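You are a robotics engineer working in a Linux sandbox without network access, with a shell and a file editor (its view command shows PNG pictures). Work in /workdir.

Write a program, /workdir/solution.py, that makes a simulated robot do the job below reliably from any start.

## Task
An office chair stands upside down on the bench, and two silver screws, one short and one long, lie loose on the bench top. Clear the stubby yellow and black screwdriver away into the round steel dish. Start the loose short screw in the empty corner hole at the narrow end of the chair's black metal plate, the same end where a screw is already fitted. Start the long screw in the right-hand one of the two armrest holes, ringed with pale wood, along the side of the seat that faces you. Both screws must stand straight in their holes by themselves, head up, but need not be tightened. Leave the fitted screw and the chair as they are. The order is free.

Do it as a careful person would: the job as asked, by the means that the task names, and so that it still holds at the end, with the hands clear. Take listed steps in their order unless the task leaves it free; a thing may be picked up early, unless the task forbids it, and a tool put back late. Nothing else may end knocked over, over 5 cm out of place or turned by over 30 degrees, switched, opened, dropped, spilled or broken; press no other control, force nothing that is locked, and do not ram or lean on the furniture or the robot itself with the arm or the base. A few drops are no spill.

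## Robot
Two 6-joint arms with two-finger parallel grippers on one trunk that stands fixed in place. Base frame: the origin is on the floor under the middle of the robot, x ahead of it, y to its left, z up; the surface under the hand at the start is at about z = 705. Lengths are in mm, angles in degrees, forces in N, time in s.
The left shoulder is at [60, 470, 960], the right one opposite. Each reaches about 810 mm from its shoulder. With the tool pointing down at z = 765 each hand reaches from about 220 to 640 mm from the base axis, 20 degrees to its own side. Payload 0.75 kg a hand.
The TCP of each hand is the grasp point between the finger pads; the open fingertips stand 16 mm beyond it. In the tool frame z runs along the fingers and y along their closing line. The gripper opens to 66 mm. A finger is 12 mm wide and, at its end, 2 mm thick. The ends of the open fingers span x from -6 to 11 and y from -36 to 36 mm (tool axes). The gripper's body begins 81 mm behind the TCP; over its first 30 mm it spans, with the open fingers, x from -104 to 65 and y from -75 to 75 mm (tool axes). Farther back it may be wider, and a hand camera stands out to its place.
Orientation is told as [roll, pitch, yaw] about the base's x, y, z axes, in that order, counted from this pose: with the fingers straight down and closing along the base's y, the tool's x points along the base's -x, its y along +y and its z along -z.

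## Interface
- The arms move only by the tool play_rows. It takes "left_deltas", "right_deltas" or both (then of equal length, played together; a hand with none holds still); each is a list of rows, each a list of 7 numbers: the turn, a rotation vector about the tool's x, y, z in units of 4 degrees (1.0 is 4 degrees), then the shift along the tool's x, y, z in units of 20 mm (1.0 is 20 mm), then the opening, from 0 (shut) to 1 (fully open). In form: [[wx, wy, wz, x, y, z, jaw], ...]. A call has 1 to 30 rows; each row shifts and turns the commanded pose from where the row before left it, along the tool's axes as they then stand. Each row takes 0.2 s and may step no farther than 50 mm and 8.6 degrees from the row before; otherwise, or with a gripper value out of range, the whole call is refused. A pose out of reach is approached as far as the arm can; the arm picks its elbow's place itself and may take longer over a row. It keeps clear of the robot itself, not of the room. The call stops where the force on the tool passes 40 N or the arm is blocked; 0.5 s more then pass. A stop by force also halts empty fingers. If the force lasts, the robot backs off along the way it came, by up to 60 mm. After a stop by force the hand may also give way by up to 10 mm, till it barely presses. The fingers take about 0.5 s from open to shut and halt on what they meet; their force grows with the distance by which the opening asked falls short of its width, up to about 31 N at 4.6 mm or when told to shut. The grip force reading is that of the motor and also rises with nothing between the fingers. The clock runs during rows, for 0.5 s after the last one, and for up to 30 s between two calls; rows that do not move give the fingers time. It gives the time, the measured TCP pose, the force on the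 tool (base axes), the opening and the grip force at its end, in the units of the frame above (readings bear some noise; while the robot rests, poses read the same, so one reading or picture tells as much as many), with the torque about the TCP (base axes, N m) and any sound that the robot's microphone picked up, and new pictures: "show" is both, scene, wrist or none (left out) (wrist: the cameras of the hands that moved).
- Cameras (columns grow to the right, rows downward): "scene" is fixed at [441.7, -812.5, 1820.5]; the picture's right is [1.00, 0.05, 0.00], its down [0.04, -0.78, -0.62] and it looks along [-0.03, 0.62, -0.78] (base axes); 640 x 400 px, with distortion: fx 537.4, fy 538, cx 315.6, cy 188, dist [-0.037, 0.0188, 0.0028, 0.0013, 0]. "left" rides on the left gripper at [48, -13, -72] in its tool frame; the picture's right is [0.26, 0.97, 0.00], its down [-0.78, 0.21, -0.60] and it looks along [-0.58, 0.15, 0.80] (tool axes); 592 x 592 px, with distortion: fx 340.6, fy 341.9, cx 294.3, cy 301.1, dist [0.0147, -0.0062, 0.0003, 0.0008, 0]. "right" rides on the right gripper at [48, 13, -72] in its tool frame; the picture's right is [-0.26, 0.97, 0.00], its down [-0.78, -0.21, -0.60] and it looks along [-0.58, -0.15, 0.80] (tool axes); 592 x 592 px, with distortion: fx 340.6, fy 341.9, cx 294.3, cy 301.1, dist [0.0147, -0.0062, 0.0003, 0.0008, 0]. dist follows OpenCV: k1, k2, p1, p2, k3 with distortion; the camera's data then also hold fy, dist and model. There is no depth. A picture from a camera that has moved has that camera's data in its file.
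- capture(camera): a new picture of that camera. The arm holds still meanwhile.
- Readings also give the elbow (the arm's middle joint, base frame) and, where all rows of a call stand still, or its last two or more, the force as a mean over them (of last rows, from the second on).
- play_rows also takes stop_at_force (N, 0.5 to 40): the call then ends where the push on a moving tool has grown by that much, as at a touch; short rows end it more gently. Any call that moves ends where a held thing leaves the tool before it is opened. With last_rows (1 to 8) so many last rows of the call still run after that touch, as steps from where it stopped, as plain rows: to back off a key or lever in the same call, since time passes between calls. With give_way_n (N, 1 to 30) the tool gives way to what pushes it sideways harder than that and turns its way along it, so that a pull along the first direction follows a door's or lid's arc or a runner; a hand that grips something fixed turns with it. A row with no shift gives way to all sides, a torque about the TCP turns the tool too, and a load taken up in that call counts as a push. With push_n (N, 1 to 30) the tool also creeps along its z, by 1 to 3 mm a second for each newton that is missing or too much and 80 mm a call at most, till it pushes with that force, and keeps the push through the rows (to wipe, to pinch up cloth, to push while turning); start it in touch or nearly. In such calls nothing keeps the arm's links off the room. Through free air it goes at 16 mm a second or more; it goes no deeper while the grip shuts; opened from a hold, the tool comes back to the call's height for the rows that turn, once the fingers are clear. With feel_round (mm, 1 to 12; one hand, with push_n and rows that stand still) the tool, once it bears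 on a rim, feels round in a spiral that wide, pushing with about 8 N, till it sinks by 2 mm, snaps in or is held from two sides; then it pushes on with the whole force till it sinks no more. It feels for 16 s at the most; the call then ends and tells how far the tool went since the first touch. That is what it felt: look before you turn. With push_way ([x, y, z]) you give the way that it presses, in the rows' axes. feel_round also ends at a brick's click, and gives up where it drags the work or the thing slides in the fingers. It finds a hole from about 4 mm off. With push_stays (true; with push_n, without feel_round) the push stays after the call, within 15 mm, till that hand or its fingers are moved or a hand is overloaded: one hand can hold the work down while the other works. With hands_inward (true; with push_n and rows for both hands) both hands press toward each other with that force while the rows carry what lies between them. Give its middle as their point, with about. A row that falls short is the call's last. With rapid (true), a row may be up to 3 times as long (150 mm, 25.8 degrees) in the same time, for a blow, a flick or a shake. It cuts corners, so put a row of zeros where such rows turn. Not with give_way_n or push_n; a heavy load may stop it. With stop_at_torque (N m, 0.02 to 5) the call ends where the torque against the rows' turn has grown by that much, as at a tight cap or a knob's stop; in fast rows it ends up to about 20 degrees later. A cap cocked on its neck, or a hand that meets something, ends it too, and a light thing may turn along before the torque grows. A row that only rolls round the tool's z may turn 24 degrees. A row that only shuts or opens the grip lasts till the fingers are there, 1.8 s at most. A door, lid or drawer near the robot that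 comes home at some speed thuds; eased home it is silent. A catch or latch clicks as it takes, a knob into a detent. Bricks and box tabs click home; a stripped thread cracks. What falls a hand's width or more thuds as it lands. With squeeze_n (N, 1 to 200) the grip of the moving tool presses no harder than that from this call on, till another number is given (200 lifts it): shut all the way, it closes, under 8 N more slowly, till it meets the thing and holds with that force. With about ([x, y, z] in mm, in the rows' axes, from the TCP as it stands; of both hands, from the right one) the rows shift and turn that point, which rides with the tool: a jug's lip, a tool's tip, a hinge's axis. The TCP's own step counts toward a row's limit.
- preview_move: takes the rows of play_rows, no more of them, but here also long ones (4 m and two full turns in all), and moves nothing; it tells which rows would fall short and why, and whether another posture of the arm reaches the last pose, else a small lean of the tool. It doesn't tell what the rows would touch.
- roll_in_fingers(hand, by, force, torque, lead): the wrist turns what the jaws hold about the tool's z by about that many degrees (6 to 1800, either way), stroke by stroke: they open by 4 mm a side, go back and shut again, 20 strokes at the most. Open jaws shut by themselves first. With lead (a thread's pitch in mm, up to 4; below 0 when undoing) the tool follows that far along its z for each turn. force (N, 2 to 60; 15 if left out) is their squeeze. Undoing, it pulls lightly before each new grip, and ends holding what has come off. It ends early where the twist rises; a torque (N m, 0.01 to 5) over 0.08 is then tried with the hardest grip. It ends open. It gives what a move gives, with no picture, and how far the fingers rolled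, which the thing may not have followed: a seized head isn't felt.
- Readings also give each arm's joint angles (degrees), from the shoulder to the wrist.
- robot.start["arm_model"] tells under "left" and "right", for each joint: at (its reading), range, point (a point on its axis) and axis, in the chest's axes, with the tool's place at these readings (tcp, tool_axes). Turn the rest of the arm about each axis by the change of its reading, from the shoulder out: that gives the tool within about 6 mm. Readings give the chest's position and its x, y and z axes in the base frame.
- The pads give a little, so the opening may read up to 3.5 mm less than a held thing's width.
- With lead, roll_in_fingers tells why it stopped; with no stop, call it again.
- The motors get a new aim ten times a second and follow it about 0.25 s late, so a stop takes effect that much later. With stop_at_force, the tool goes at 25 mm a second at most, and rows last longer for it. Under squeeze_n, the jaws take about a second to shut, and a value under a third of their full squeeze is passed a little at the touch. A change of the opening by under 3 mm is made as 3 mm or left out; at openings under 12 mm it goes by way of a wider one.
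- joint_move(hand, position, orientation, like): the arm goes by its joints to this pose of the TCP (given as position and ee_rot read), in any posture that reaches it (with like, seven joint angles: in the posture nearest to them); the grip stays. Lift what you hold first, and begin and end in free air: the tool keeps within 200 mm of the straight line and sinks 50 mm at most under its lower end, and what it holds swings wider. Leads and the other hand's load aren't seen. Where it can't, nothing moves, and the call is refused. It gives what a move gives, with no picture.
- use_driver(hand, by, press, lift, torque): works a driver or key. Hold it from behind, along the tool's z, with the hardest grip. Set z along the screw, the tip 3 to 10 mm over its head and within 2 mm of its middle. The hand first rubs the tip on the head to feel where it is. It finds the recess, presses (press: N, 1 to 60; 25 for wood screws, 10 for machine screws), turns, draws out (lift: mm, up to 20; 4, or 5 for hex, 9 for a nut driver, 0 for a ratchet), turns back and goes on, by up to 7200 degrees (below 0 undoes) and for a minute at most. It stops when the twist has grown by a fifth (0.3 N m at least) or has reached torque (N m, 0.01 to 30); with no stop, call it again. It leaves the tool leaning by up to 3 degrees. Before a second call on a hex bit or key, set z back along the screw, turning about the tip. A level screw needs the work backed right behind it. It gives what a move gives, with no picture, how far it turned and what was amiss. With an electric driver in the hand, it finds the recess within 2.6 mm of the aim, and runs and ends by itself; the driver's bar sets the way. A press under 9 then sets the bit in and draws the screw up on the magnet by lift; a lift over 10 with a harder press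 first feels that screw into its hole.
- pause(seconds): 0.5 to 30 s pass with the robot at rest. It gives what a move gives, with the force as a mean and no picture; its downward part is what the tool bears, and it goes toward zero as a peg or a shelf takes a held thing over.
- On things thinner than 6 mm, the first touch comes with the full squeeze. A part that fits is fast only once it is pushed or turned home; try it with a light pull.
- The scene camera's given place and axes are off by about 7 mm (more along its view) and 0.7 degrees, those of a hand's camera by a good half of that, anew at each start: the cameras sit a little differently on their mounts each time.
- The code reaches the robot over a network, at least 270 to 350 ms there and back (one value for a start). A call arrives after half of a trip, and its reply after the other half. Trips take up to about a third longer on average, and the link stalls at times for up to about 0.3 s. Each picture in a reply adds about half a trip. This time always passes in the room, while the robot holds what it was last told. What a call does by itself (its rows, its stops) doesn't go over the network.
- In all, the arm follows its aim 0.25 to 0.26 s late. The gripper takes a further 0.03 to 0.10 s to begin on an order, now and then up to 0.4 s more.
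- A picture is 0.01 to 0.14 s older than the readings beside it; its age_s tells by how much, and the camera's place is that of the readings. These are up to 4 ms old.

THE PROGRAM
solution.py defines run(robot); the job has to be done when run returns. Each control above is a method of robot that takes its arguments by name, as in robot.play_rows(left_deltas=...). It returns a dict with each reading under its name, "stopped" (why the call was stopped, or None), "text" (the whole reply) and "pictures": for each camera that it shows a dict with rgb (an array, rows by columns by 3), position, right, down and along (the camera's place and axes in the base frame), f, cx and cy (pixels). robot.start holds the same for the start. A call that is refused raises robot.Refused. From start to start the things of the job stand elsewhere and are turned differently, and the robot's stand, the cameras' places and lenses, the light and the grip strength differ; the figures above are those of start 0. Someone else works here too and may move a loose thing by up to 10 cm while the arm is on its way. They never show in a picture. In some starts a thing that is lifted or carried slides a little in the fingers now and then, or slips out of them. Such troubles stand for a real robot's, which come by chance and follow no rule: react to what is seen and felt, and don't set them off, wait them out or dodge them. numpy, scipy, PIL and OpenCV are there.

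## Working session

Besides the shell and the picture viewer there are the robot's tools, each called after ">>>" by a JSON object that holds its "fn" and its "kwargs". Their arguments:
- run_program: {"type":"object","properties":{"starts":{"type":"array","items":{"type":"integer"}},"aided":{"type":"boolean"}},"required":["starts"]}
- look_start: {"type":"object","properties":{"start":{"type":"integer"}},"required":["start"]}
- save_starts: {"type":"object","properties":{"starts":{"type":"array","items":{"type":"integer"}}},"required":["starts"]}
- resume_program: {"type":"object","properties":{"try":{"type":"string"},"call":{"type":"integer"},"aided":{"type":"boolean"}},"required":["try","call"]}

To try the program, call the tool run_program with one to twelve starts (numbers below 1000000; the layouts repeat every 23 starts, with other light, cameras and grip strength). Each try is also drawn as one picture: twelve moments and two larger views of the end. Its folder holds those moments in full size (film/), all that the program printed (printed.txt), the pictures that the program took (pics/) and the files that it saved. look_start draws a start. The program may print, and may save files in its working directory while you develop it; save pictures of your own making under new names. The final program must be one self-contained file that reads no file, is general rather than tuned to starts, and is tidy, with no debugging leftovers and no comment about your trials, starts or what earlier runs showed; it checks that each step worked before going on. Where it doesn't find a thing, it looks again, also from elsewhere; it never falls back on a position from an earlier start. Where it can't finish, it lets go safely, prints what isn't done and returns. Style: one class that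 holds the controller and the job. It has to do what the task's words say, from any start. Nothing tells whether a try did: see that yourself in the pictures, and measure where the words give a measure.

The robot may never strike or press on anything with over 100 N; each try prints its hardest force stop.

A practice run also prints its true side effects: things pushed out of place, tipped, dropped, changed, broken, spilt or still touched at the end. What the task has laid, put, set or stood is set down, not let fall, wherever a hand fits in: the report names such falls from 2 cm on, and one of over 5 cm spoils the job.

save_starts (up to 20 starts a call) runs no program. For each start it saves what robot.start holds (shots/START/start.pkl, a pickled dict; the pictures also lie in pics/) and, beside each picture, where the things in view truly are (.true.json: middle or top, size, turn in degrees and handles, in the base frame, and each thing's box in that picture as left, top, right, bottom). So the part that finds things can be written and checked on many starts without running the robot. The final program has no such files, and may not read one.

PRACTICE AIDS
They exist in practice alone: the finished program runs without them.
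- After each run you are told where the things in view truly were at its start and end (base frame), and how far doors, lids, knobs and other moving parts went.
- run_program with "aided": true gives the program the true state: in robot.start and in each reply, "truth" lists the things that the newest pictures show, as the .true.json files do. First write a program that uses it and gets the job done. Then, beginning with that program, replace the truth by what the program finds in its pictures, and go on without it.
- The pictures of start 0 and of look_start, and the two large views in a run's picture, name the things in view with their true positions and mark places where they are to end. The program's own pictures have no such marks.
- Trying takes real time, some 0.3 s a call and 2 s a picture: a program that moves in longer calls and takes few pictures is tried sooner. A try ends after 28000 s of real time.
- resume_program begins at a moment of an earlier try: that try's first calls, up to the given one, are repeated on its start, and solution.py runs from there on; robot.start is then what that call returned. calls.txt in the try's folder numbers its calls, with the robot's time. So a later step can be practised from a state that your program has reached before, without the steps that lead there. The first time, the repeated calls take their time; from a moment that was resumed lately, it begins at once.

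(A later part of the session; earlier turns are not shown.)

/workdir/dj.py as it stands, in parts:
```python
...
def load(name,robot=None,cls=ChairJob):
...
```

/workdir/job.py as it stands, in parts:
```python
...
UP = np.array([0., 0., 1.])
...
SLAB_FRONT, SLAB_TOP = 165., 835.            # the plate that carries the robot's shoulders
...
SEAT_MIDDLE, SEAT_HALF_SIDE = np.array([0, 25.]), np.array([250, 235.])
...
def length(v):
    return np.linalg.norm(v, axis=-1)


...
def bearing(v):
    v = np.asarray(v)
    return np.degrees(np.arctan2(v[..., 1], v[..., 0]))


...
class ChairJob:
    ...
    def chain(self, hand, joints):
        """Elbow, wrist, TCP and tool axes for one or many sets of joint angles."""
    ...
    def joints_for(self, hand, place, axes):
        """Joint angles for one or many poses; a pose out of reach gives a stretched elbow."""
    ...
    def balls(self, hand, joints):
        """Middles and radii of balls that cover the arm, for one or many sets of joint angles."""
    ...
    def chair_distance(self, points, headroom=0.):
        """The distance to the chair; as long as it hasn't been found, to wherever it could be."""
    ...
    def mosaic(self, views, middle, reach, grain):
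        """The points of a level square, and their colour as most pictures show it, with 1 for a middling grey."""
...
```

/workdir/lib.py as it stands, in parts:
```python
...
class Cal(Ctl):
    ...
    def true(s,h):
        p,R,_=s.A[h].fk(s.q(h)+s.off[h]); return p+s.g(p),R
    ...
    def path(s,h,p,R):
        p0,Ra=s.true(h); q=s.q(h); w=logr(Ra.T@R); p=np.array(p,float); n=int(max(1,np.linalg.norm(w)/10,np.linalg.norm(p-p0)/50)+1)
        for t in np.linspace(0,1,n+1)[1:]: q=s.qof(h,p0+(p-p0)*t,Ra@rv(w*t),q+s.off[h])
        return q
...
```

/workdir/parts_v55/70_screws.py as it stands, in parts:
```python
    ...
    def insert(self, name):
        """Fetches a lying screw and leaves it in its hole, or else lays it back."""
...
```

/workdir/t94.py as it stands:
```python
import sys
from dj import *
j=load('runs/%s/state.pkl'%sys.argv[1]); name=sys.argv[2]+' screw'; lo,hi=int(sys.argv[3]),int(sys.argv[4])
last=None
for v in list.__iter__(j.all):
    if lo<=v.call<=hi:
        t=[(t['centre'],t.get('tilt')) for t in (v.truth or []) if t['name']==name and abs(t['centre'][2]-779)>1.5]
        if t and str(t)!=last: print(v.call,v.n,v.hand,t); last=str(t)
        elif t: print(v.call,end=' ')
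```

```bash
cd /workdir; ls shots/0 shots/0/pics 2>/dev/null; python3 - <<'E'
import json,glob
for f in sorted(glob.glob('shots/0/**/*scene*.true.json',recursive=True)):
    d=json.load(open(f))
    for t in (d if isinstance(d,list) else d.get('things',d)): print(t)
E
```

```text
shots/0:
pics
start.pkl

shots/0/pics:
000_left.json
000_left.png
000_left.true.json
000_right.json
000_right.png
000_right.true.json
000_scene.json
000_scene.png
000_scene.true.json
{'name': 'stubby screwdriver', 'centre': [515.0, -56.0, 801.0], 'size': [31.0, 31.0, 98.0], 'yaw': -17.0, 'tilt': 90, 'foot_top_z': [785.0, 816.0], 'box': [338, 191, 377, 213]}
{'name': 'screw dish', 'centre': [298.0, -227.0, 718.0], 'size': [138.0, 138.0, 26.0], 'yaw': 56.0, 'tilt': 0, 'foot_top_z': [705.0, 731.0], 'box': [232, 255, 292, 310]}
{'name': 'short screw', 'centre': [364.0, 169.0, 710.0], 'size': [13.0, 13.0, 26.0], 'yaw': 0.0, 'tilt': 81, 'foot_top_z': [700.0, 720.0], 'box': [297, 154, 303, 161]}
{'name': 'near left plate hole', 'top': [641.0, 80.0, 780.0], 'size': [7.0, 7.0], 'yaw': -102.0}
{'name': 'long screw', 'centre': [335.0, 86.0, 710.0], 'size': [13.0, 13.0, 34.0], 'yaw': -90.0, 'tilt': 84, 'foot_top_z': [700.0, 720.0], 'box': [282, 176, 294, 184]}
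{'name': 'near right armrest hole', 'top': [510.0, -65.0, 780.0], 'size': [7.0, 7.0], 'yaw': -102.0}
{'name': 'castor', 'centre': [399.0, -2.0, 1167.0], 'size': [54.0, 46.0, 81.0], 'yaw': -102.0, 'tilt': 0, 'foot_top_z': [1126.0, 1207.0], 'box': [292, 43, 323, 75]}
{'name': 'castor socket', 'centre': [567.0, -296.0, 1135.0], 'moves': 'turns', 'axis': [0.0, 0.0, 1.0], 'pivot': [567.0, -296.0, 1146.0], 'now': 0.0, 'shut_open': [0.0, 360.0], 'box': [401, 192, 413, 201]}
{'name': 'castor', 'centre': [645.0, 251.0, 1167.0], 'size': [54.0, 46.0, 81.0], 'yaw': -102.0, 'tilt': 0, 'foot_top_z': [1126.0, 1207.0], 'box': [415, -25, 441, 3]}
{'name': 'gas lift', 'centre': [700.0, -27.0, 1061.0], 'moves': 'slides', 'axis': [0.0, 0.0, 1.0], 'now': -0.0, 'shut_open': [-100.0, 0.0], 'box': [447, 73, 481, 155]}
{'name': 'five-star base', 'centre': [700.0, -27.0, 1120.0], 'moves': 'turns', 'axis': [0.0, 0.0, 1.0], 'pivot': [700.0, -27.0, 1086.0], 'now': -0.0, 'shut_open': [0.0, 360.0], 'box': [303, -1, 629, 213]}
{'name': 'tension knob', 'centre': [700.0, -101.0, 852.0], 'handles': [[700.0, -104.0, 864.0]], 'moves': 'turns', 'axis': [0.0, 0.23, -0.97], 'pivot': [700.0, -91.0, 807.0], 'now': 360.0, 'shut_open': [0.0, 1440.0], 'box': [428, 193, 459, 225]}
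```

```bash
cd /workdir; python3 - <<'E'
from dj import *
j=load('runs/063_start77/state.pkl'); seen={}
for v in list.__iter__(j.all):
    for t in v.truth or []:
        k=(t['name'],round(t.get('centre',t.get('top'))[2]/3))
        if 'screw' in t['name'] or 'hole' in t['name']:
            if t['name'] in('stubby screwdriver',) : continue
            if abs(t.get('centre',t.get('top'))[2]-779)<3: seen.setdefault(str({a:b for a,b in t.items() if a!='box'}),v.call)
        else: seen.setdefault(t['name'],v.call)
for k,v in seen.items(): print(v,k)
E
```

```text
0 {'name': 'near left plate hole', 'top': [591.0, 80.0, 780.0], 'size': [7.0, 7.0], 'yaw': -102.0}
0 {'name': 'near right armrest hole', 'top': [460.0, -65.0, 780.0], 'size': [7.0, 7.0], 'yaw': -102.0}
0 castor
0 castor socket
0 gas lift
0 five-star base
0 tilt housing
0 tilt mechanism
0 {'name': 'short screw', 'centre': [709.0, 80.0, 779.0], 'size': [13.0, 13.0, 26.0], 'yaw': -82.0, 'tilt': 0, 'foot_top_z': [766.0, 792.0]}
0 tension knob
0 chair seat
35 height lever
```

```bash
cd /workdir; awk '/@37[0-9]/{f=1} f{print} /@61[0-9]/{exit}' runs/063_start81/log.txt | grep -v "find_dish\|find\[dish\|locate dish\|locate = {name=dish" | cut -c1-210 | head -90
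```

```text
      find_tip = [[596.9,27.6,788.], 0.33] @375 0s
      find_tip = [[596.9,27.5,788.], 0.32] @375 0s
    hover = <view left 52> @375 10s
    HOLD [20.2,6.3,28.2] [-0.69,-0.26,-0.68] true tilt 6 c [10.2,2.9,10.8]
  set_in = False @376 329s
        sink[[305.8,100.5,717.4]] = [307.1,102.1,717.3] @402 29s
      come_down[[305.8,100.5,717.4]] = [307.1,102.1,717.3] @402 32s
      set_jaws[25.30] = 24.90 @403 1s
      set_jaws[66.00] = 65.50 @405 1s
    lay_down = None @405 37s
  put_back = None @405 46s
    plan_insertions = [{hand=left place=[592.4,32.9,806.8] cost=3.21 entry=[33.6,51.6,57.3,39.1,33.7,-54.2] grip=[2.4,-0.,11.3] berth=18.00}, {hand=right place=[590.6,22.5,806.8] cost=4.65 entry=[43.1,57.5,45.9
    >locate short screw @408
      find[short screw, [<view right 54>]] = [{name=short screw place=[321.1,115.4,705.] heading=31.15 score=0.19 tip=[332.1,122.,708.] axis=[-0.85,-0.51,0.15] grip=[311.8,109.8,711.6]}] @411 1s
    locate = {name=short screw place=[321.1,115.4,705.] heading=31.15 score=0.19 tip=[332.1,122.,708.] axis=[-0.85,-0.51,0.15] grip=[311.8,109.8,711.6]} @411 10s
    >lay_handy  @411
      plan_transfer = [{hand=left place=[308.8,108.,721.] cost=1.50 entry=[55.5,30.1,97.7,-0.,52.2,-93.3]}, {hand=left place=[325.5,111.5,721.] cost=6.95 entry=[53.5,31.1,95.8,-0.,53.1,-81.5]}] @411 2s
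      >pick_up  @411
        set_jaws[30.00] = 29.60 @414 1s
          see_again = {name=short screw place=[321.9,117.9,705.] heading=29.83 score=0.25 tip=[333.,124.3,708.] axis=[-0.86,-0.49,0.15] grip=[312.5,112.5,711.6]} @416 2s
            sink[[309.4,110.8,721.]] = [308.5,112.3,718.5] @441 20s
          come_down[[309.4,110.8,721.]] = [308.5,112.3,718.5] @441 23s
          see_again = {name=short screw place=[321.5,117.7,702.5] heading=30.32 score=0.18 tip=[332.6,124.1,705.5] axis=[-0.85,-0.5,0.15] grip=[312.1,112.2,709.1]} @442 2s
            sink[[309.1,110.4,718.5]] = [309.7,109.9,718.8] @460 12s
          come_down[[309.1,110.4,718.5]] = [309.7,109.9,718.8] @460 13s
          see_again = {name=short screw place=[321.7,117.7,702.7] heading=29.12 score=0.19 tip=[332.9,124.,705.8] axis=[-0.86,-0.48,0.15] grip=[312.2,112.5,709.4]} @461 1s
        straddle = {name=short screw place=[321.7,117.7,702.7] heading=29.12 score=0.19 tip=[332.9,124.,705.8] axis=[-0.86,-0.48,0.15] grip=[312.2,112.5,709.4]} @461 43s
        set_jaws[0] = 11.60 @462 2s
      pick_up = {name=short screw grip=[3.4,-0.,9.4] measured=False axis=[-0.99,-0.,-0.16] tip=[27.1,0.,13.2]} @464 61s
      carry = True @466 3s
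          sink[[325.5,111.5,721.]] = [323.8,112.,718.4] @494 33s
        come_down[[325.5,111.5,721.]] = [323.8,112.,718.4] @494 35s
        set_jaws[25.30] = 24.60 @495 1s
        set_jaws[66.00] = 65.50 @497 1s
      lay_down = None @497 40s
    lay_handy = None @497 107s
    >locate short screw @500
      find[short screw, [<view right 59>]] = [{name=short screw place=[334.7,119.7,705.] heading=34.05 score=0.19 tip=[345.3,126.9,708.] axis=[-0.82,-0.55,0.15] grip=[325.7,113.6,711.6]}] @502 1s
    locate = {name=short screw place=[334.7,119.7,705.] heading=34.05 score=0.19 tip=[345.3,126.9,708.] axis=[-0.82,-0.55,0.15] grip=[325.7,113.6,711.6]} @502 6s
    >pick_up  @502
      set_jaws[30.00] = 30.40 @506 1s
        see_again = {name=short screw place=[334.1,121.,705.] heading=33.04 score=0.16 tip=[344.9,128.,708.] axis=[-0.83,-0.54,0.15] grip=[325.,115.1,711.6]} @508 1s
        come_down[[318.,110.6,719.7]] = None @509 1s
      straddle = None @509 3s
      set_jaws[66.00] = 66.10 @511 1s
    pick_up = None @511 16s
  take_screw = [{hand=left place=[592.4,32.9,806.8] cost=3.21 entry=[33.6,51.6,57.3,39.1,33.7,-54.2] grip=[2.4,-0.,11.3] berth=18.00}, None] @511 158s
    plan_insertions = [{hand=left place=[592.4,32.9,806.8] cost=3.21 entry=[33.6,51.6,57.3,39.1,33.7,-54.2] grip=[2.4,-0.,11.3] berth=18.00}, {hand=right place=[590.6,22.5,806.8] cost=4.65 entry=[43.1,57.5,45.9
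    >locate short screw @514
      find[short screw, [<view left 62>]] = [{name=short screw place=[335.7,120.6,705.] heading=34.63 score=0.18 tip=[346.3,127.9,708.] axis=[-0.81,-0.56,0.15] grip=[326.8,114.4,711.6]}] @517 1s
    locate = {name=short screw place=[335.7,120.6,705.] heading=34.63 score=0.18 tip=[346.3,127.9,708.] axis=[-0.81,-0.56,0.15] grip=[326.8,114.4,711.6]} @517 10s
    >pick_up  @517
      set_jaws[30.00] = 29.90 @519 1s
        see_again = {name=short screw place=[334.2,121.3,705.] heading=34.16 score=0.18 tip=[344.9,128.5,708.] axis=[-0.82,-0.56,0.15] grip=[325.2,115.2,711.6]} @521 1s
        come_down[[318.4,110.5,719.7]] = None @522 1s
      straddle = None @522 3s
      set_jaws[66.00] = 66.10 @524 1s
    pick_up = None @524 9s
  take_screw = [{hand=left place=[592.4,32.9,806.8] cost=3.21 entry=[33.6,51.6,57.3,39.1,33.7,-54.2] grip=[2.4,-0.,11.3] berth=18.00}, None] @524 28s
    plan_insertions = [{hand=left place=[592.4,32.9,806.8] cost=3.21 entry=[33.6,51.6,57.3,39.1,33.7,-54.2] grip=[2.4,-0.,11.3] berth=18.00}, {hand=right place=[590.6,22.5,806.8] cost=4.65 entry=[43.1,57.5,45.9
    >locate short screw @527
      find[short screw, [<view left 65>]] = [{name=short screw place=[335.8,120.3,705.] heading=34.23 score=0.19 tip=[346.5,127.5,708.] axis=[-0.82,-0.56,0.15] grip=[326.9,114.2,711.6]}] @530 1s
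    locate = {name=short screw place=[335.8,120.3,705.] heading=34.23 score=0.19 tip=[346.5,127.5,708.] axis=[-0.82,-0.56,0.15] grip=[326.9,114.2,711.6]} @530 9s
    >pick_up  @530
      set_jaws[30.00] = 29.90 @532 1s
        see_again = {name=short screw place=[334.,121.1,705.] heading=34.23 score=0.17 tip=[344.6,128.3,708.] axis=[-0.82,-0.56,0.15] grip=[325.,115.,711.6]} @534 1s
          sink[[318.2,110.3,719.7]] = [324.9,102.6,741.3] @553 15s
        come_down[[318.2,110.3,719.7]] = [324.9,102.6,741.3] @553 16s
      straddle = None @553 18s
      set_jaws[66.00] = 66.10 @555 1s
    pick_up = None @555 26s
  take_screw = [{hand=left place=[592.4,32.9,806.8] cost=3.21 entry=[33.6,51.6,57.3,39.1,33.7,-54.2] grip=[2.4,-0.,11.3] berth=18.00}, None] @555 44s
    plan_insertions = [{hand=left place=[592.4,32.9,806.8] cost=3.21 entry=[33.6,51.6,57.3,39.1,33.7,-54.2] grip=[2.4,-0.,11.3] berth=18.00}, {hand=right place=[590.6,22.5,806.8] cost=4.65 entry=[43.1,57.5,45.9
    >locate short screw @558
      find[short screw, [<view left 68>]] = [{name=short screw place=[335.5,120.6,705.] heading=34.64 score=0.18 tip=[346.1,127.9,708.] axis=[-0.81,-0.56,0.15] grip=[326.6,114.4,711.6]}] @561 1s
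    locate = {name=short screw place=[335.5,120.6,705.] heading=34.64 score=0.18 tip=[346.1,127.9,708.] axis=[-0.81,-0.56,0.15] grip=[326.6,114.4,711.6]} @561 9s
    >pick_up  @561
      set_jaws[30.00] = 29.90 @563 1s
        see_again = {name=short screw place=[334.,121.,705.] heading=34.25 score=0.19 tip=[344.6,128.2,708.] axis=[-0.82,-0.56,0.15] grip=[325.,114.8,711.6]} @565 1s
        come_down[[318.2,110.2,719.7]] = None @566 1s
      straddle = None @566 3s
      set_jaws[66.00] = 66.10 @568 1s
    pick_up = None @568 9s
  take_screw = [{hand=left place=[592.4,32.9,806.8] cost=3.21 entry=[33.6,51.6,57.3,39.1,33.7,-54.2] grip=[2.4,-0.,11.3] berth=18.00}, None] @568 28s
    plan_insertions = [{hand=left place=[592.4,32.9,806.8] cost=3.21 entry=[33.6,51.6,57.3,39.1,33.7,-54.2] grip=[2.4,-0.,11.3] berth=18.00}, {hand=right place=[590.6,22.5,806.8] cost=4.65 entry=[43.1,57.5,45.9
    >locate short screw @571
      find[short screw, [<view left 71>]] = [{name=short screw place=[336.1,120.3,705.] heading=35.19 score=0.18 tip=[346.6,127.7,708.] axis=[-0.81,-0.57,0.15] grip=[327.2,114.1,711.6]}] @574 1s
    locate = {name=short screw place=[336.1,120.3,705.] heading=35.19 score=0.18 tip=[346.6,127.7,708.] axis=[-0.81,-0.57,0.15] grip=[327.2,114.1,711.6]} @574 11s
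    >pick_up  @574
      set_jaws[30.00] = 29.90 @576 1s
```

```bash
cd /workdir; python3 t94.py 063_start81 short 0 1400 | tr '\n' ';' | cut -c1-3000
```

```text
0 0 left [([314.0, 119.0, 710.0], 81)];1 6 8 10 12 14 16 19 21 23 25 27 29 32 35 38 40 45 77 109 111 114 117 121 123 126 130 153 160 29 left [([591.0, 33.0, 833.0], 7)];162 30 left [([591.0, 31.0, 823.0], 7)];164 31 left [([591.0, 32.0, 816.0], 7)];210 32 left [([590.0, 29.0, 827.0], 6)];212 33 left [([593.0, 29.0, 820.0], 6)];214 34 left [([591.0, 31.0, 808.0], 6)];250 35 left [([592.0, 31.0, 825.0], 5)];252 36 left [([592.0, 28.0, 819.0], 5)];254 37 left [([593.0, 29.0, 812.0], 5)];288 38 left [([592.0, 29.0, 827.0], 7)];290 39 left [([592.0, 28.0, 817.0], 7)];292 40 left [([594.0, 30.0, 812.0], 7)];321 41 left [([590.0, 30.0, 833.0], 10)];323 42 left [([592.0, 30.0, 827.0], 10)];325 43 left [([592.0, 32.0, 813.0], 10)];328 44 left [([592.0, 29.0, 834.0], 7)];330 45 left [([591.0, 29.0, 823.0], 7)];332 46 left [([593.0, 30.0, 817.0], 7)];335 47 left [([593.0, 29.0, 836.0], 5)];337 48 left [([590.0, 30.0, 824.0], 5)];339 49 left [([592.0, 28.0, 816.0], 5)];371 50 left [([593.0, 30.0, 827.0], 6)];373 51 left [([593.0, 28.0, 818.0], 6)];375 52 left [([592.0, 30.0, 808.0], 6)];408 53 right [([318.0, 119.0, 710.0], 81)];411 416 442 461 500 58 right [([332.0, 123.0, 710.0], 81)];502 508 514 517 521 527 530 534 558 561 565 571 574 578 584 587 591 597 600 604 610 613 617 651 658 83 left [([592.0, 27.0, 827.0], 2)];660 84 left [([593.0, 26.0, 822.0], 2)];662 85 left [([593.0, 28.0, 809.0], 2)];698 86 left [([591.0, 28.0, 828.0], 3)];700 87 left [([591.0, 30.0, 819.0], 4)];702 88 left [([591.0, 28.0, 810.0], 3)];730 89 left [([589.0, 28.0, 828.0], 4)];732 90 left [([590.0, 28.0, 816.0], 4)];734 91 left [([593.0, 29.0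, 811.0], 4)];772 92 left [([593.0, 31.0, 826.0], 4)];774 93 left [([589.0, 30.0, 817.0], 4)];776 94 left [([589.0, 28.0, 809.0], 4)];810 95 left [([591.0, 29.0, 836.0], 4)];812 96 left [([589.0, 31.0, 823.0], 5)];814 97 left [([591.0, 27.0, 816.0], 5)];860 98 left [([588.0, 30.0, 824.0], 4)];862 99 left [([590.0, 28.0, 818.0], 4)];864 100 left [([592.0, 31.0, 808.0], 4)];867 101 left [([592.0, 29.0, 827.0], 10)];869 102 left [([589.0, 28.0, 819.0], 10)];871 103 left [([594.0, 29.0, 808.0], 10)];906 104 left [([591.0, 29.0, 830.0], 21)];908 105 left [([594.0, 29.0, 820.0], 21)];910 106 left [([594.0, 30.0, 809.0], 21)];920 107 right [([431.0, 161.0, 710.0], 81)];922 924 926 928 930 932 934 936 939 941 943 945 947 949 952 954 958 962 964 966 968 970 972 974 976 978 981 983 985 987 989 991 993 995 997 999 1002 1004 1006 1008 1012 1014 1018 1022 1025 1028 1030 1032 1035 1040 1064 1099 1101 1105 1135 1142 1144 1146 1180 1182 1184 1212 1215 1219 1227 1229 1232 1235 1237 1239 1243 1245 1250 1256 1260 1264 1269 1272 1276 1281 1284 1286 1288 1290 1292 1294 1296 1298 1301 1303 1305 1307 1309 1311 1313 1315 1317 1319 1322 1324 1326 1328 1331 1333 1336 1339 1342 1344 
```

```bash
cd /workdir; ls runs/063_start81/film; awk '/set_in = False @911/{f=1} f{print} /@96[0-9]/{exit}' runs/063_start81/log.txt | grep -v "find_dish\|find\[dish\|locate dish" | cut -c1-230 | head -50; grep -m1 "locate = {name=dish" runs/063_start81/log.txt; sed -n '505,512p;910,922p' runs/063_start81/calls.txt
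```

```text
00_0s.png
01_52s.png
02_158s.png
03_252s.png
04_392s.png
05_594s.png
06_910s.png
07_1127s.png
08_1386s.png
09_1704s.png
10_2343s.png
11_2626s.png
  set_in = False @911 414s
      come_down[[319.4,112.5,717.5]] = None @914 1s
      set_jaws[25.30] = 25.20 @915 2s
      set_jaws[66.00] = 65.80 @917 1s
    lay_down = None @917 5s
  put_back = None @917 11s
    plan_insertions = [{hand=left place=[587.,30.8,808.] cost=2.87 entry=[46.,51.2,57.9,-40.4,34.5,56.4] grip=[2.4,-0.,11.3] berth=18.00}, {hand=right place=[588.4,24.5,808.] cost=4.44 entry=[43.4,57.3,45.9,-2.1,29.4,2.7] grip=[2.
    locate = {name=dish place=[262.,-160.,705.] score=0.59} @920 9s
    >locate short screw @920
      find[short screw, [<view right 108>]] = [] @922 0s
      find[short screw, [<view right 109>]] = [] @924 1s
      find[short screw, [<view right 110>, <view right 111>, <view right 112>, <view right 113>,..]] = [{name=short screw place=[458.2,-119.1,781.3] heading=74.35 score=0.15 tip=[461.6,-106.7,784.3] axis=[-0.27,-0.95,0.15] grip=[4
      find[short screw, [<view right 122>]] = [] @952 1s
      find[short screw, [<view right 123>]] = [{name=short screw place=[463.5,-119.9,785.] heading=-181.92 score=0.16 tip=[450.6,-119.5,788.] axis=[0.99,-0.03,0.15] grip=[474.3,-120.3,791.6]}] @954 1s
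    locate = {name=short screw place=[463.5,-119.9,785.] heading=-181.92 score=0.16 tip=[450.6,-119.5,788.] axis=[0.99,-0.03,0.15] grip=[474.3,-120.3,791.6]} @954 120s
    >lay_handy  @954
      plan_transfer = [{hand=right place=[476.,-120.4,802.6] cost=2.08 entry=[43.2,36.2,70.1,-9.3,65.5,48.3]}, {hand=right place=[321.2,-271.4,722.6] cost=9.01 entry=[39.8,20.3,116.2,-5.,54.9,163.1]}] @954 2s
      >pick_up  @954
        set_jaws[30.00] = 29.90 @956 1s
          see_again = None @958 2s
        straddle = None @958 3s
        set_jaws[66.00] = 66.10 @960 1s
  locate = {name=dish place=[262.,-158.,705.] score=0.58} @38 18s
505 833.2 s play_rows
506 835.1 s play_rows
507 836.1 s play_rows
508 837.1 s play_rows
509 838.6 s play_rows
510 840.0 s play_rows
511 841.9 s play_rows
512 848.0 s play_rows
910 1483.5 s play_rows
911 1484.8 s play_rows
912 1487.6 s play_rows
913 1493.2 s play_rows
914 1494.2 s play_rows
915 1496.0 s play_rows
916 1497.2 s play_rows
917 1499.0 s play_rows
918 1505.2 s play_rows
919 1509.6 s play_rows
920 1510.6 s play_rows
921 1515.6 s play_rows
922 1516.6 s play_rows
```

View /workdir/runs/063_start81/film.png

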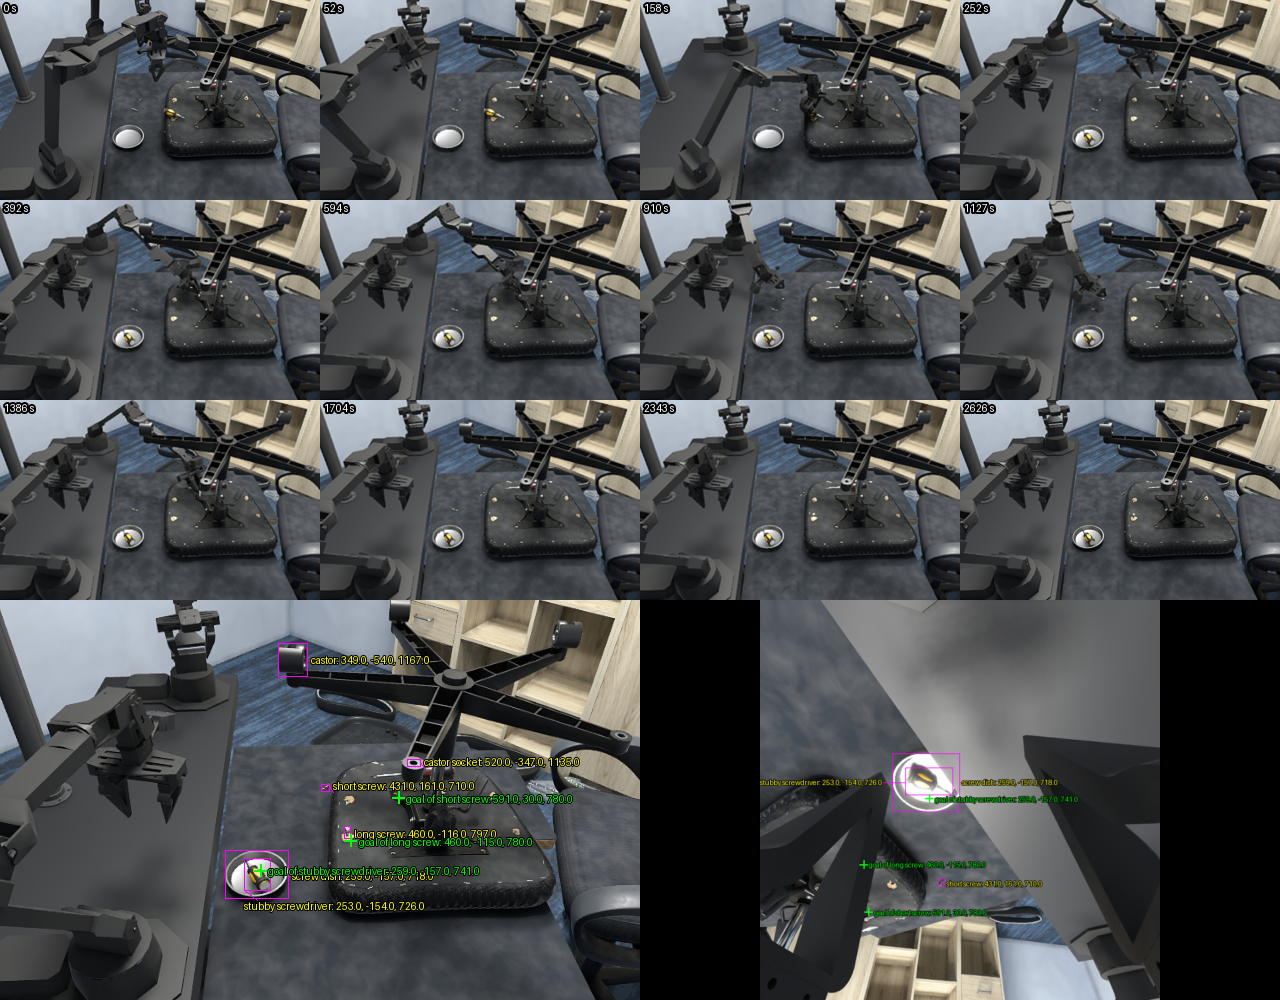

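```bash
cd /workdir; python3 - <<'E'
from dj import *
j=load('runs/063_start81/state.pkl')
print(j.arms['left'].limits, j.arms['left'].errors)
for v in list.__iter__(j.all):
    if v.call in (126,130,153,508,521,534,617,651): print(v.call,v.hand,v.joints,j.chain(v.hand,v.joints+j.arms[v.hand].errors[:6])[2])
for s in j.steps:
    if 534<s[0]<555: print(s[0],s[2],s[4],j.joints_for('left',*s[3]),s[5])
E
```

```text
[[-175. -104.    2. -175. -105. -175.]
 [ 175.   70.  178.  175.  126.  175.]] [-1.46  0.35  0.23  4.36 -1.63 -1.1   2.65  0.02 -4.38 -0.13 -0.28  0.07]
126 left [ 60.25  38.2   89.25 -13.19  61.56 -43.08] [312.66 104.47 776.47]
130 left [ 69.19  49.83  77.04 -30.96  78.69 -38.71] [306.19  99.24 758.53]
153 left [ 69.33  54.15  77.52 -32.14  73.2  -37.51] [305.81 100.46 717.41]
508 left [ 69.6   38.86  92.82 -42.84  64.18 -54.28] [323.62 109.54 788.41]
521 left [ 69.78  37.53  93.15 -42.21  65.15 -54.08] [321.18 110.45 797.46]
534 left [ 69.74  42.14  92.98 -43.72  61.09 -51.12] [321.3  109.29 760.72]
617 left [ 69.92  42.52  92.36 -43.52  61.59 -50.2 ] [320.62 107.57 760.17]
651 left [ 69.87  48.09  91.97 -45.57  57.93 -49.13] [319.39 112.48 717.47]
536 [ 5.13 -9.26 -1.5 ] [327.08  99.77 756.49] [ 68.2   42.84  93.46 -41.8   55.98 -50.65] [ 0.04  0.67 -0.39  0.3   0.03 -0.42]
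537 [ 0.56 -2.23 -1.5 ] [326.98 100.08 753.41] [ 68.23  43.24  93.48 -42.08  55.72 -50.54] [ 0.01  0.47 -0.41  0.34 -0.35 -0.39]
538 [ 0.  -0.  -1.5] [326.87 100.42 751.73] [ 68.22  43.45  93.49 -42.15  55.6  -50.45] [ 0.01  0.46 -0.42  0.41 -0.22 -0.48]
539 [-0.  -0.  -1.5] [326.25 100.58 750.19] [ 68.2   43.61  93.44 -41.88  55.51 -50.69] [ 0.04  0.48 -0.36  0.14 -0.13 -0.24]
540 [ 0.  -0.  -1.5] [326.2  101.88 747.29] [ 68.2   44.02  93.43 -42.07  55.51 -50.6 ] [ 0.04  0.27 -0.36  0.33 -0.13 -0.33]
541 [-0.35 -1.66 -1.5 ] [325.65 100.5  746.1 ] [ 68.17  44.07  93.4  -41.79  55.01 -50.73] [ 0.07  0.41 -0.33  0.18 -0.15 -0.27]
542 [-0.  -0.  -1.5] [325.33 100.93 744.31] [ 68.18  44.31  93.37 -41.8   54.97 -50.43] [ 0.06  0.37 -0.3   0.19 -0.11 -0.57]
543 [-0.  -0.  -1.5] [324.16 102.33 741.78] [ 68.18  44.55  93.47 -41.58  54.9  -50.81] [ 0.05  0.32 -0.4  -0.03 -0.05 -0.19]
544 [ 0.  -0.  -1.5] [324.26 102.25 741.76] [ 68.21  44.61  93.42 -41.66  54.99 -50.76] [ 0.03  0.47 -0.35  0.04 -0.13 -0.24]
545 [ 0.  -0.  -1.5] [324.57 102.19 741.64] [ 68.22  44.67  93.37 -41.79  55.01 -50.59] [ 0.02  0.6  -0.3   0.18 -0.16 -0.4 ]
546 [-0.  -0.  -1.5] [324.57 102.29 741.54] [ 68.21  44.67  93.4  -41.8   54.99 -50.57] [ 0.02  0.79 -0.33  0.19 -0.14 -0.42]
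547 [-0.  -0.  -1.5] [324.57 102.29 741.44] [ 68.21  44.68  93.4  -41.81  54.99 -50.57] [ 0.02  0.98 -0.32  0.19 -0.13 -0.43]
548 [-0.  -0.  -1.5] [324.67 102.19 741.44] [ 68.21  44.7   93.36 -41.8   55.   -50.59] [ 0.03  1.16 -0.29  0.19 -0.14 -0.41]
549 [-0.  -0.  -1.5] [324.55 102.57 741.34] [ 68.19  44.72  93.34 -41.7   55.1  -50.74] [ 0.05  1.33 -0.27  0.08 -0.24 -0.26]
550 [-0.  -0.  -1.5] [324.55 102.47 741.44] [ 68.19  44.71  93.31 -41.68  55.12 -50.76] [ 0.04  1.53 -0.24  0.07 -0.26 -0.24]
551 [-0.  -0.  -1.5] [324.53 102.47 741.51] [ 68.22  44.78  93.2  -41.66  55.31 -50.79] [ 0.02  1.66 -0.13  0.04 -0.45 -0.21]
552 [-0.  -0.  -1.5] [324.53 102.47 741.41] [ 68.22  44.79  93.19 -41.66  55.3  -50.78] [ 0.02  1.84 -0.12  0.05 -0.44 -0.22]
553 [-0.  -0.  -1.5] [324.95 102.61 741.32] [ 68.18  44.75  93.31 -41.83  55.12 -50.59] [ 0.06  2.08 -0.24  0.22 -0.26 -0.41]
```

```bash
cd /workdir; cat > t95.py <<'E'
from dj import *
j=load('runs/063_start81/state.pkl')
def info(hand,q):
    q=np.array(q); e,w,p,R=j.chain(hand,q)
    pts,r=j.balls(hand,q); x,z=pts[:,0],pts[:,2]
    g=np.hypot(np.maximum(x-SLAB_FRONT,0),np.maximum(z-SLAB_TOP,0))-r
    print('tcp',p,'az %.0f tilt %.0f'%(bearing(R[:,2]),np.degrees(np.arccos(-R[2,2]))),'wrist',w,'slab gap %.0f ball %d'%(g.min(),g.argmin()),pts[g.argmin()],'trunk %.0f'%(length(pts[:,:2])-r).min())
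for q in ([69.33,54.15,77.52,-32.14,73.2,-37.51],[69.87,48.09,91.97,-45.57,57.93,-49.13],[69.6,44.3,93.2,-46,56.7,-49.5],[69.74,42.14,92.98,-43.72,61.09,-51.12]): info('left',q)
E
python3 t95.py; grep -n "Left\|left_joint\|left_position" runs/063_start81/calls.txt | head -3; python3 - <<'E'
import sys; sys.path.insert(0,'/workdir')
from dj import *
j=load('/workdir/runs/063_start81/state.pkl')
for v in list.__iter__(j.all):
    if v.call in (534,651): cv2.imwrite('/workdir/v%d.png'%v.call,cv2.imdecode(v.jpg,1)[...,::-1])
E
```

```text
tcp [309.78  96.48 728.61] az 53 tilt 37 wrist [237.35   0.17 887.99] slab gap 42 ball 18 [243.15  -0.52 755.05] trunk 185
tcp [322.61 105.17 728.63] az 31 tilt 38 wrist [216.91  42.18 886.07] slab gap 19 ball 18 [220.45  45.9  753.1 ] trunk 180
tcp [327.27  96.26 752.69] az 26 tilt 37 wrist [218.65  43.68 911.95] slab gap 23 ball 18 [223.86  40.04 779.03] trunk 182
tcp [324.4  103.08 772.29] az 30 tilt 38 wrist [218.4   41.13 929.94] slab gap 22 ball 18 [223.45  41.85 796.96] trunk 181
```

View /workdir/runs/063_start81/film/06_910s.png

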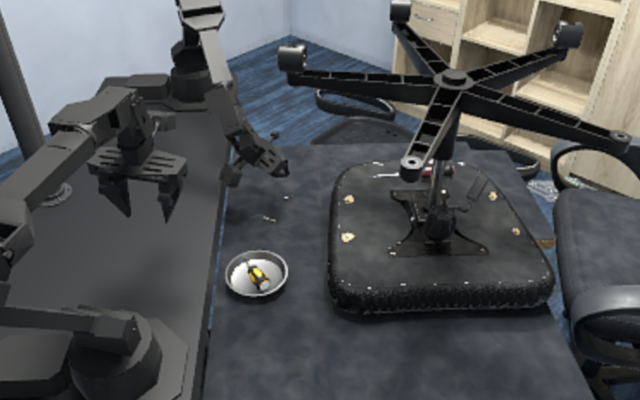

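```bash
cd /workdir; awk '/pick_up = None @960/{f=1} f{print} /@1025/{exit}' runs/063_start81/log.txt | grep -v "find_dish\|find\[dish\|locate dish" | cut -c1-260 | head -50;  awk '/>start_screw short screw @1237/{f=1} f{print}' runs/063_start81/log.txt | grep -v "find_dish\|find\[dish\|locate dish\|plan_ins" | cut -c1-260 | head -60
```

```text
      pick_up = None @960 14s
    lay_handy = None @960 18s
    locate = {name=dish place=[262.,-160.,705.] score=0.63} @962 5s
    >locate short screw @962
      find[short screw, [<view right 126>]] = [] @964 1s
      find[short screw, [<view right 127>]] = [] @966 1s
      find[short screw, [<view right 128>, <view right 129>, <view right 130>, <view right 131>,..]] = [] @991 12s
      find[short screw, [<view left 140>, <view left 141>, <view left 142>, <view left 143>,..]] = [{name=short screw place=[820.,13.4,778.] heading=51.21 score=0.24 tip=[828.1,23.4,781.] axis=[-0.62,-0.77,0.15] grip=[813.2,4.9,784.6]}, {name=short screw place
      find[short screw, [<view left 148>]] = [] @1012 1s
      find[short screw, [<view left 149>]] = [] @1014 1s
      find[short screw, [<view left 150>]] = [] @1018 1s
      find[short screw, [<view left 151>]] = [{name=short screw place=[779.8,156.,785.] heading=332.86 score=0.14 tip=[791.2,150.1,788.] axis=[-0.88,0.45,0.15] grip=[770.1,160.9,791.6]}] @1022 1s
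    locate = {name=short screw place=[779.8,156.,785.] heading=332.86 score=0.14 tip=[791.2,150.1,788.] axis=[-0.88,0.45,0.15] grip=[770.1,160.9,791.6]} @1022 224s
    >lay_handy  @1022
ATTEMPT ('short screw',) no hand can move the short screw
MARK c1022 call 1022
>start_screw long screw @1022
  >locate_hole long screw @1022
    find_hole[<view left 152>] = {way=[0.47,-0.61,-0.63] place=[460.,-111.8,785.] score=1.77} @1025 0s
>start_screw short screw @1237
    locate = {name=dish place=[262.,-160.,705.] score=0.61} @1239 4s
    >locate short screw @1239
      find[short screw, [<view left 178>]] = [] @1243 1s
      find[short screw, [<view left 179>]] = [{name=short screw place=[657.9,10.9,785.] heading=-51.40 score=0.13 tip=[666.,0.8,788.] axis=[-0.62,0.77,0.15] grip=[651.1,19.4,791.6]}] @1245 1s
    locate = {name=short screw place=[657.9,10.9,785.] heading=-51.40 score=0.13 tip=[666.,0.8,788.] axis=[-0.62,0.77,0.15] grip=[651.1,19.4,791.6]} @1245 16s
    >lay_handy  @1245
      plan_transfer = [{hand=left place=[641.4,24.6,806.8] cost=11.26 entry=[37.5,57.,43.2,-0.,29.8,-21.1]}, {hand=left place=[571.4,243.8,727.4] cost=7.75 entry=[9.9,43.3,86.4,64.9,48.1,-110.2]}] @1245 0s
      >pick_up  @1245
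        set_jaws[30.00] = 30.40 @1248 1s
          see_again = None @1250 2s
        straddle = None @1250 3s
        set_jaws[66.00] = 65.50 @1252 1s
      pick_up = None @1252 17s
    lay_handy = None @1252 19s
    locate = {name=dish place=[262.,-160.,705.] score=0.60} @1256 13s
    >locate short screw @1256
      find[short screw, [<view left 182>]] = [{name=short screw place=[569.8,84.6,785.] heading=-168.69 score=0.18 tip=[557.2,82.1,788.] axis=[0.97,0.19,0.15] grip=[580.5,86.8,791.6]}] @1260 1s
    locate = {name=short screw place=[569.8,84.6,785.] heading=-168.69 score=0.18 tip=[557.2,82.1,788.] axis=[0.97,0.19,0.15] grip=[580.5,86.8,791.6]} @1260 12s
    >lay_handy  @1260
      plan_transfer = [{hand=left place=[577.8,89.5,806.6] cost=5.62 entry=[39.8,48.4,50.,-13.5,58.,58.5]}, {hand=left place=[531.5,292.,726.9] cost=6.88 entry=[29.7,44.3,73.2,-24.6,70.7,114.6]}] @1260 2s
      >pick_up  @1260
        set_jaws[30.00] = 30.40 @1262 1s
          see_again = None @1264 1s
        straddle = None @1264 2s
        set_jaws[66.00] = 65.50 @1266 1s
      pick_up = None @1266 12s
    lay_handy = None @1266 15s
    locate = {name=dish place=[262.,-160.,705.] score=0.61} @1269 11s
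    >locate short screw @1269
      find[short screw, [<view left 185>]] = [{name=short screw place=[554.3,82.6,785.] heading=-170.46 score=0.13 tip=[541.6,80.5,788.] axis=[0.97,0.16,0.15] grip=[565.,84.5,791.6]}] @1272 1s
    locate = {name=short screw place=[554.3,82.6,785.] heading=-170.46 score=0.13 tip=[541.6,80.5,788.] axis=[0.97,0.16,0.15] grip=[565.,84.5,791.6]} @1272 12s
    >lay_handy  @1272
      plan_transfer = [{hand=left place=[562.4,87.2,806.6] cost=4.94 entry=[40.8,45.3,56.,-13.5,55.,58.3]}, {hand=left place=[500.9,280.2,726.9] cost=6.86 entry=[33.,37.2,86.9,-27.9,60.4,108.]}] @1272 1s
      >pick_up  @1272
        set_jaws[30.00] = 30.40 @1274 1s
          see_again = None @1276 2s
        straddle = None @1276 3s
        set_jaws[66.00] = 65.50 @1278 1s
      pick_up = None @1278 13s
    lay_handy = None @1278 16s
  take_screw = [None, None] @1278 118s
    locate = {name=dish place=[262.,-160.,705.] score=0.61} @1281 10s
    >locate short screw @1281
      find[short screw, [<view left 188>]] = [] @1284 1s
      find[short screw, [<view left 189>]] = [] @1286 1s
      find[short screw, [<view left 190>, <view left 191>, <view left 192>, <view left 193>,..]] = [] @1311 12s
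      find[short screw, [<view right 202>, <view right 203>, <view right 204>, <view right 205>,..]] = [{name=short screw place=[622.5,89.6,789.4] heading=-176.55 score=0.22 tip=[609.7,88.8,792.4] axis=[0.99,0.06,0.15] grip=[633.4,90.3,796.]}, {name=short scre
      find[short screw, [<view left 210>]] = [] @1331 0s
      find[short screw, [<view left 211>]] = [] @1333 1s
      find[short screw, [<view left 212>]] = [{name=short screw place=[788.8,150.8,785.] heading=139.26 score=0.12 tip=[779.1,159.2,788.] axis=[0.75,-0.65,0.15] grip=[797.1,143.7,791.6]}] @1336 1s
    locate = {name=short screw place=[788.8,150.8,785.] heading=139.26 score=0.12 tip=[779.1,159.2,788.] axis=[0.75,-0.65,0.15] grip=[797.1,143.7,791.6]} @1336 214s
    >lay_handy  @1336
ATTEMPT ('short screw',) no hand can move the short screw
MARK c1336 call 1336
>start_screw long screw @1336
  >inspect long screw @1336
    sight_head = {way=[0.51,-0.68,-0.53] score=0.20} @1344 0s
    sight_head = {way=[0.83,0.09,-0.55] score=0.22} @1344 0s
    sight_head = {way=[0.34,0.71,-0.62] score=0.19} @1344 0s
```

```bash
cd /workdir; cat > t96.py <<'E'
from dj import *
j=load('runs/063_start81/state.pkl')
vs=[j.all[n] for n in list(range(110,122))+list(range(128,148))]
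ims=[]
for z in (705,745,775):
    pts,col=j.mosaic(vs,np.array([620,-50,z]),330,1.2)
    im=np.uint8(np.clip(col*90,0,255))[...,::-1].copy()
    d=j.chair_distance(pts*[1,1,0]+715*UP)
    loc=(pts-j.chair.place)@j.chair.axes
    for r,c in ((60,(0,0,255)),(110,(0,255,0))):
        b=length(np.maximum(np.abs(loc[...,:2]-SEAT_MIDDLE)-SEAT_HALF_SIDE+r,0))-r
        im[np.abs(b)<.6]=c
    ims.append(im[::-1,::-1])
cv2.imwrite('v.png',np.hstack(ims))
E
python3 t96.py
```

```text
(no output)
```

View /workdir/v.png

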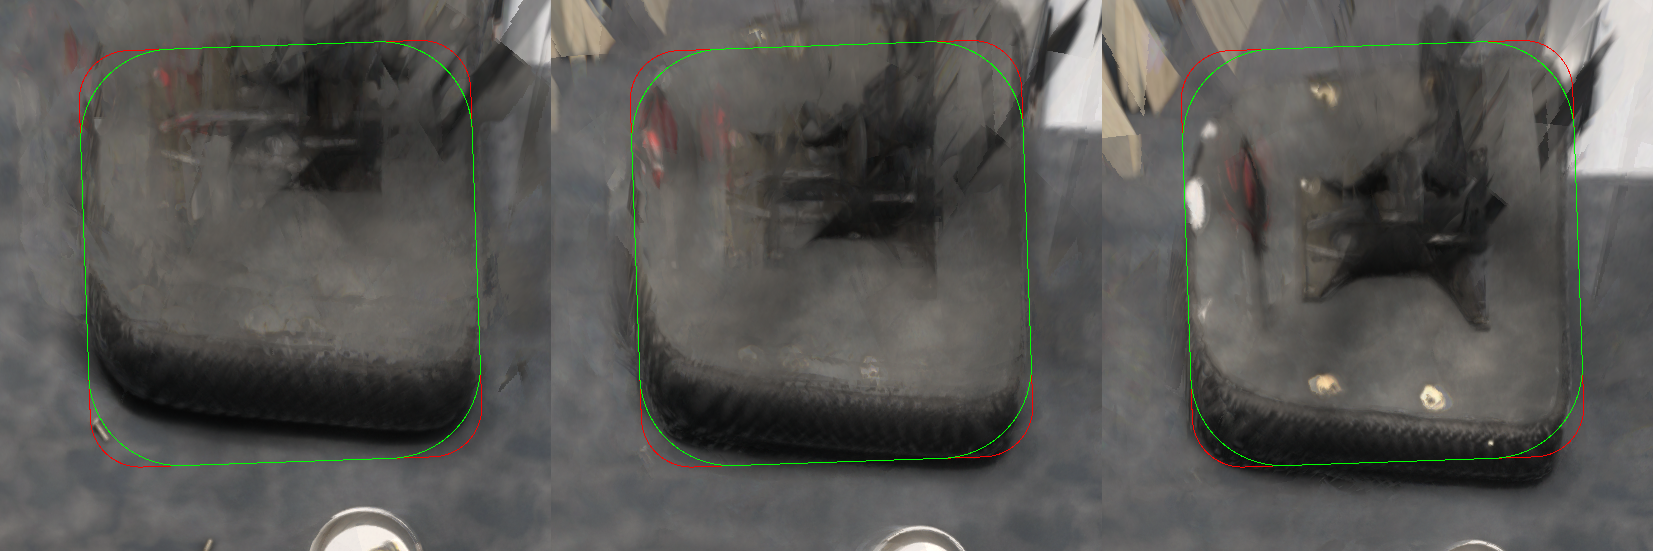

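```bash
cd /workdir; grep -n "find_dish\|locate = \|plan_transfer\|carry" runs/063_start73/log.txt | cut -c1-220 | head -24; python3 - <<'E'
from dj import *
j=load('runs/063_start73/state.pkl')
import re
calls=[int(re.search(r'@(\d+)',l).group(1)) for l in open('runs/063_start73/log.txt') if l.strip().startswith('carry = True')]
print(calls)
ims=[]
for v in list.__iter__(j.all):
    if any(0<=v.call-c<=1 for c in calls[:3]+calls[-2:]): ims.append(cv2.resize(cv2.imdecode(v.jpg,1)[...,::-1],(400,400))); print(v.call,v.n,[t['centre'] for t in v.truth if 'dish' in t['name']])
cv2.imwrite('v.png',np.hstack(ims))
E
```

```text
2:  find_dish = [{name=dish place=[300.,-50.,705.] score=0.52}] @35 6s
9:      find_dish = [{name=dish place=[304.,-46.,705.] score=0.57}] @37 1s
11:  locate = {name=dish place=[304.,-46.,705.] score=0.57} @37 16s
14:  locate = {name=screwdriver place=[494.5,57.2,785.] heading=332 score=4.66 grip=[494.5,57.2,800.5]} @40 8s
15:  plan_transfer = [{hand=left place=[495.7,63.3,813.7] cost=6.71 entry=[37.2,34.9,75.9,26.1,43.3,-0.6]}, {hand=left place=[308.6,-28.8,739.9] cost=0.00 entry=[57.3,39.6,79.4,24.3,46.9,-62.2]}] @40 0s
24:  carry = True @86 6s
25:  find_dish = [] @87 1s
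33:      find_dish = [{name=dish place=[302.,-50.,705.] score=0.60}] @122 1s
35:  locate = {name=dish place=[302.,-50.,705.] score=0.60} @122 9s
38:  locate = {name=screwdriver place=[500.8,64.1,785.] heading=328 score=4.78 grip=[500.8,64.1,800.5]} @124 7s
39:  plan_transfer = [{hand=left place=[502.4,70.,813.7] cost=5.60 entry=[35.5,36.,73.8,28.4,46.6,-6.8]}, {hand=left place=[306.6,-32.8,739.9] cost=0.00 entry=[57.8,40.,78.7,24.1,47.1,-61.5]}] @124 0s
48:  carry = True @164 6s
49:  find_dish = [] @165 1s
57:      find_dish = [{name=dish place=[302.,-50.,705.] score=0.57}] @195 1s
59:  locate = {name=dish place=[302.,-50.,705.] score=0.57} @195 7s
62:  locate = {name=screwdriver place=[497.5,61.3,785.] heading=328 score=5.06 grip=[497.5,61.3,800.5]} @197 9s
63:  plan_transfer = [{hand=left place=[499.1,67.2,813.7] cost=5.82 entry=[35.9,35.8,74.2,28.3,46.3,-6.4]}, {hand=left place=[306.6,-32.8,739.9] cost=0.00 entry=[57.8,40.,78.7,24.1,47.1,-61.5]}] @197 0s
72:  carry = True @242 6s
73:  find_dish = [] @243 1s
81:      find_dish = [{name=dish place=[302.,-50.,705.] score=0.59}] @274 1s
83:  locate = {name=dish place=[302.,-50.,705.] score=0.59} @274 6s
86:  locate = {name=screwdriver place=[503.5,67.6,785.] heading=328 score=4.80 grip=[503.5,67.6,800.5]} @276 7s
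87:  plan_transfer = [{hand=left place=[505.2,73.5,813.7] cost=5.60 entry=[35.,36.1,73.7,28.7,46.9,-7.4]}, {hand=left place=[306.6,-32.8,739.9] cost=0.00 entry=[57.8,40.,78.7,24.1,47.1,-61.5]}] @276 0s
96:  carry = True @317 5s
[86, 164, 242, 317, 406, 484, 555, 659, 1121, 1192, 1400, 1477]
87 19 [[303.0, -51.0, 718.0]]
165 23 [[303.0, -51.0, 718.0]]
243 27 [[303.0, -51.0, 718.0]]
1401 130 [[303.0, -51.0, 718.0]]
1478 134 [[303.0, -51.0, 718.0]]
```

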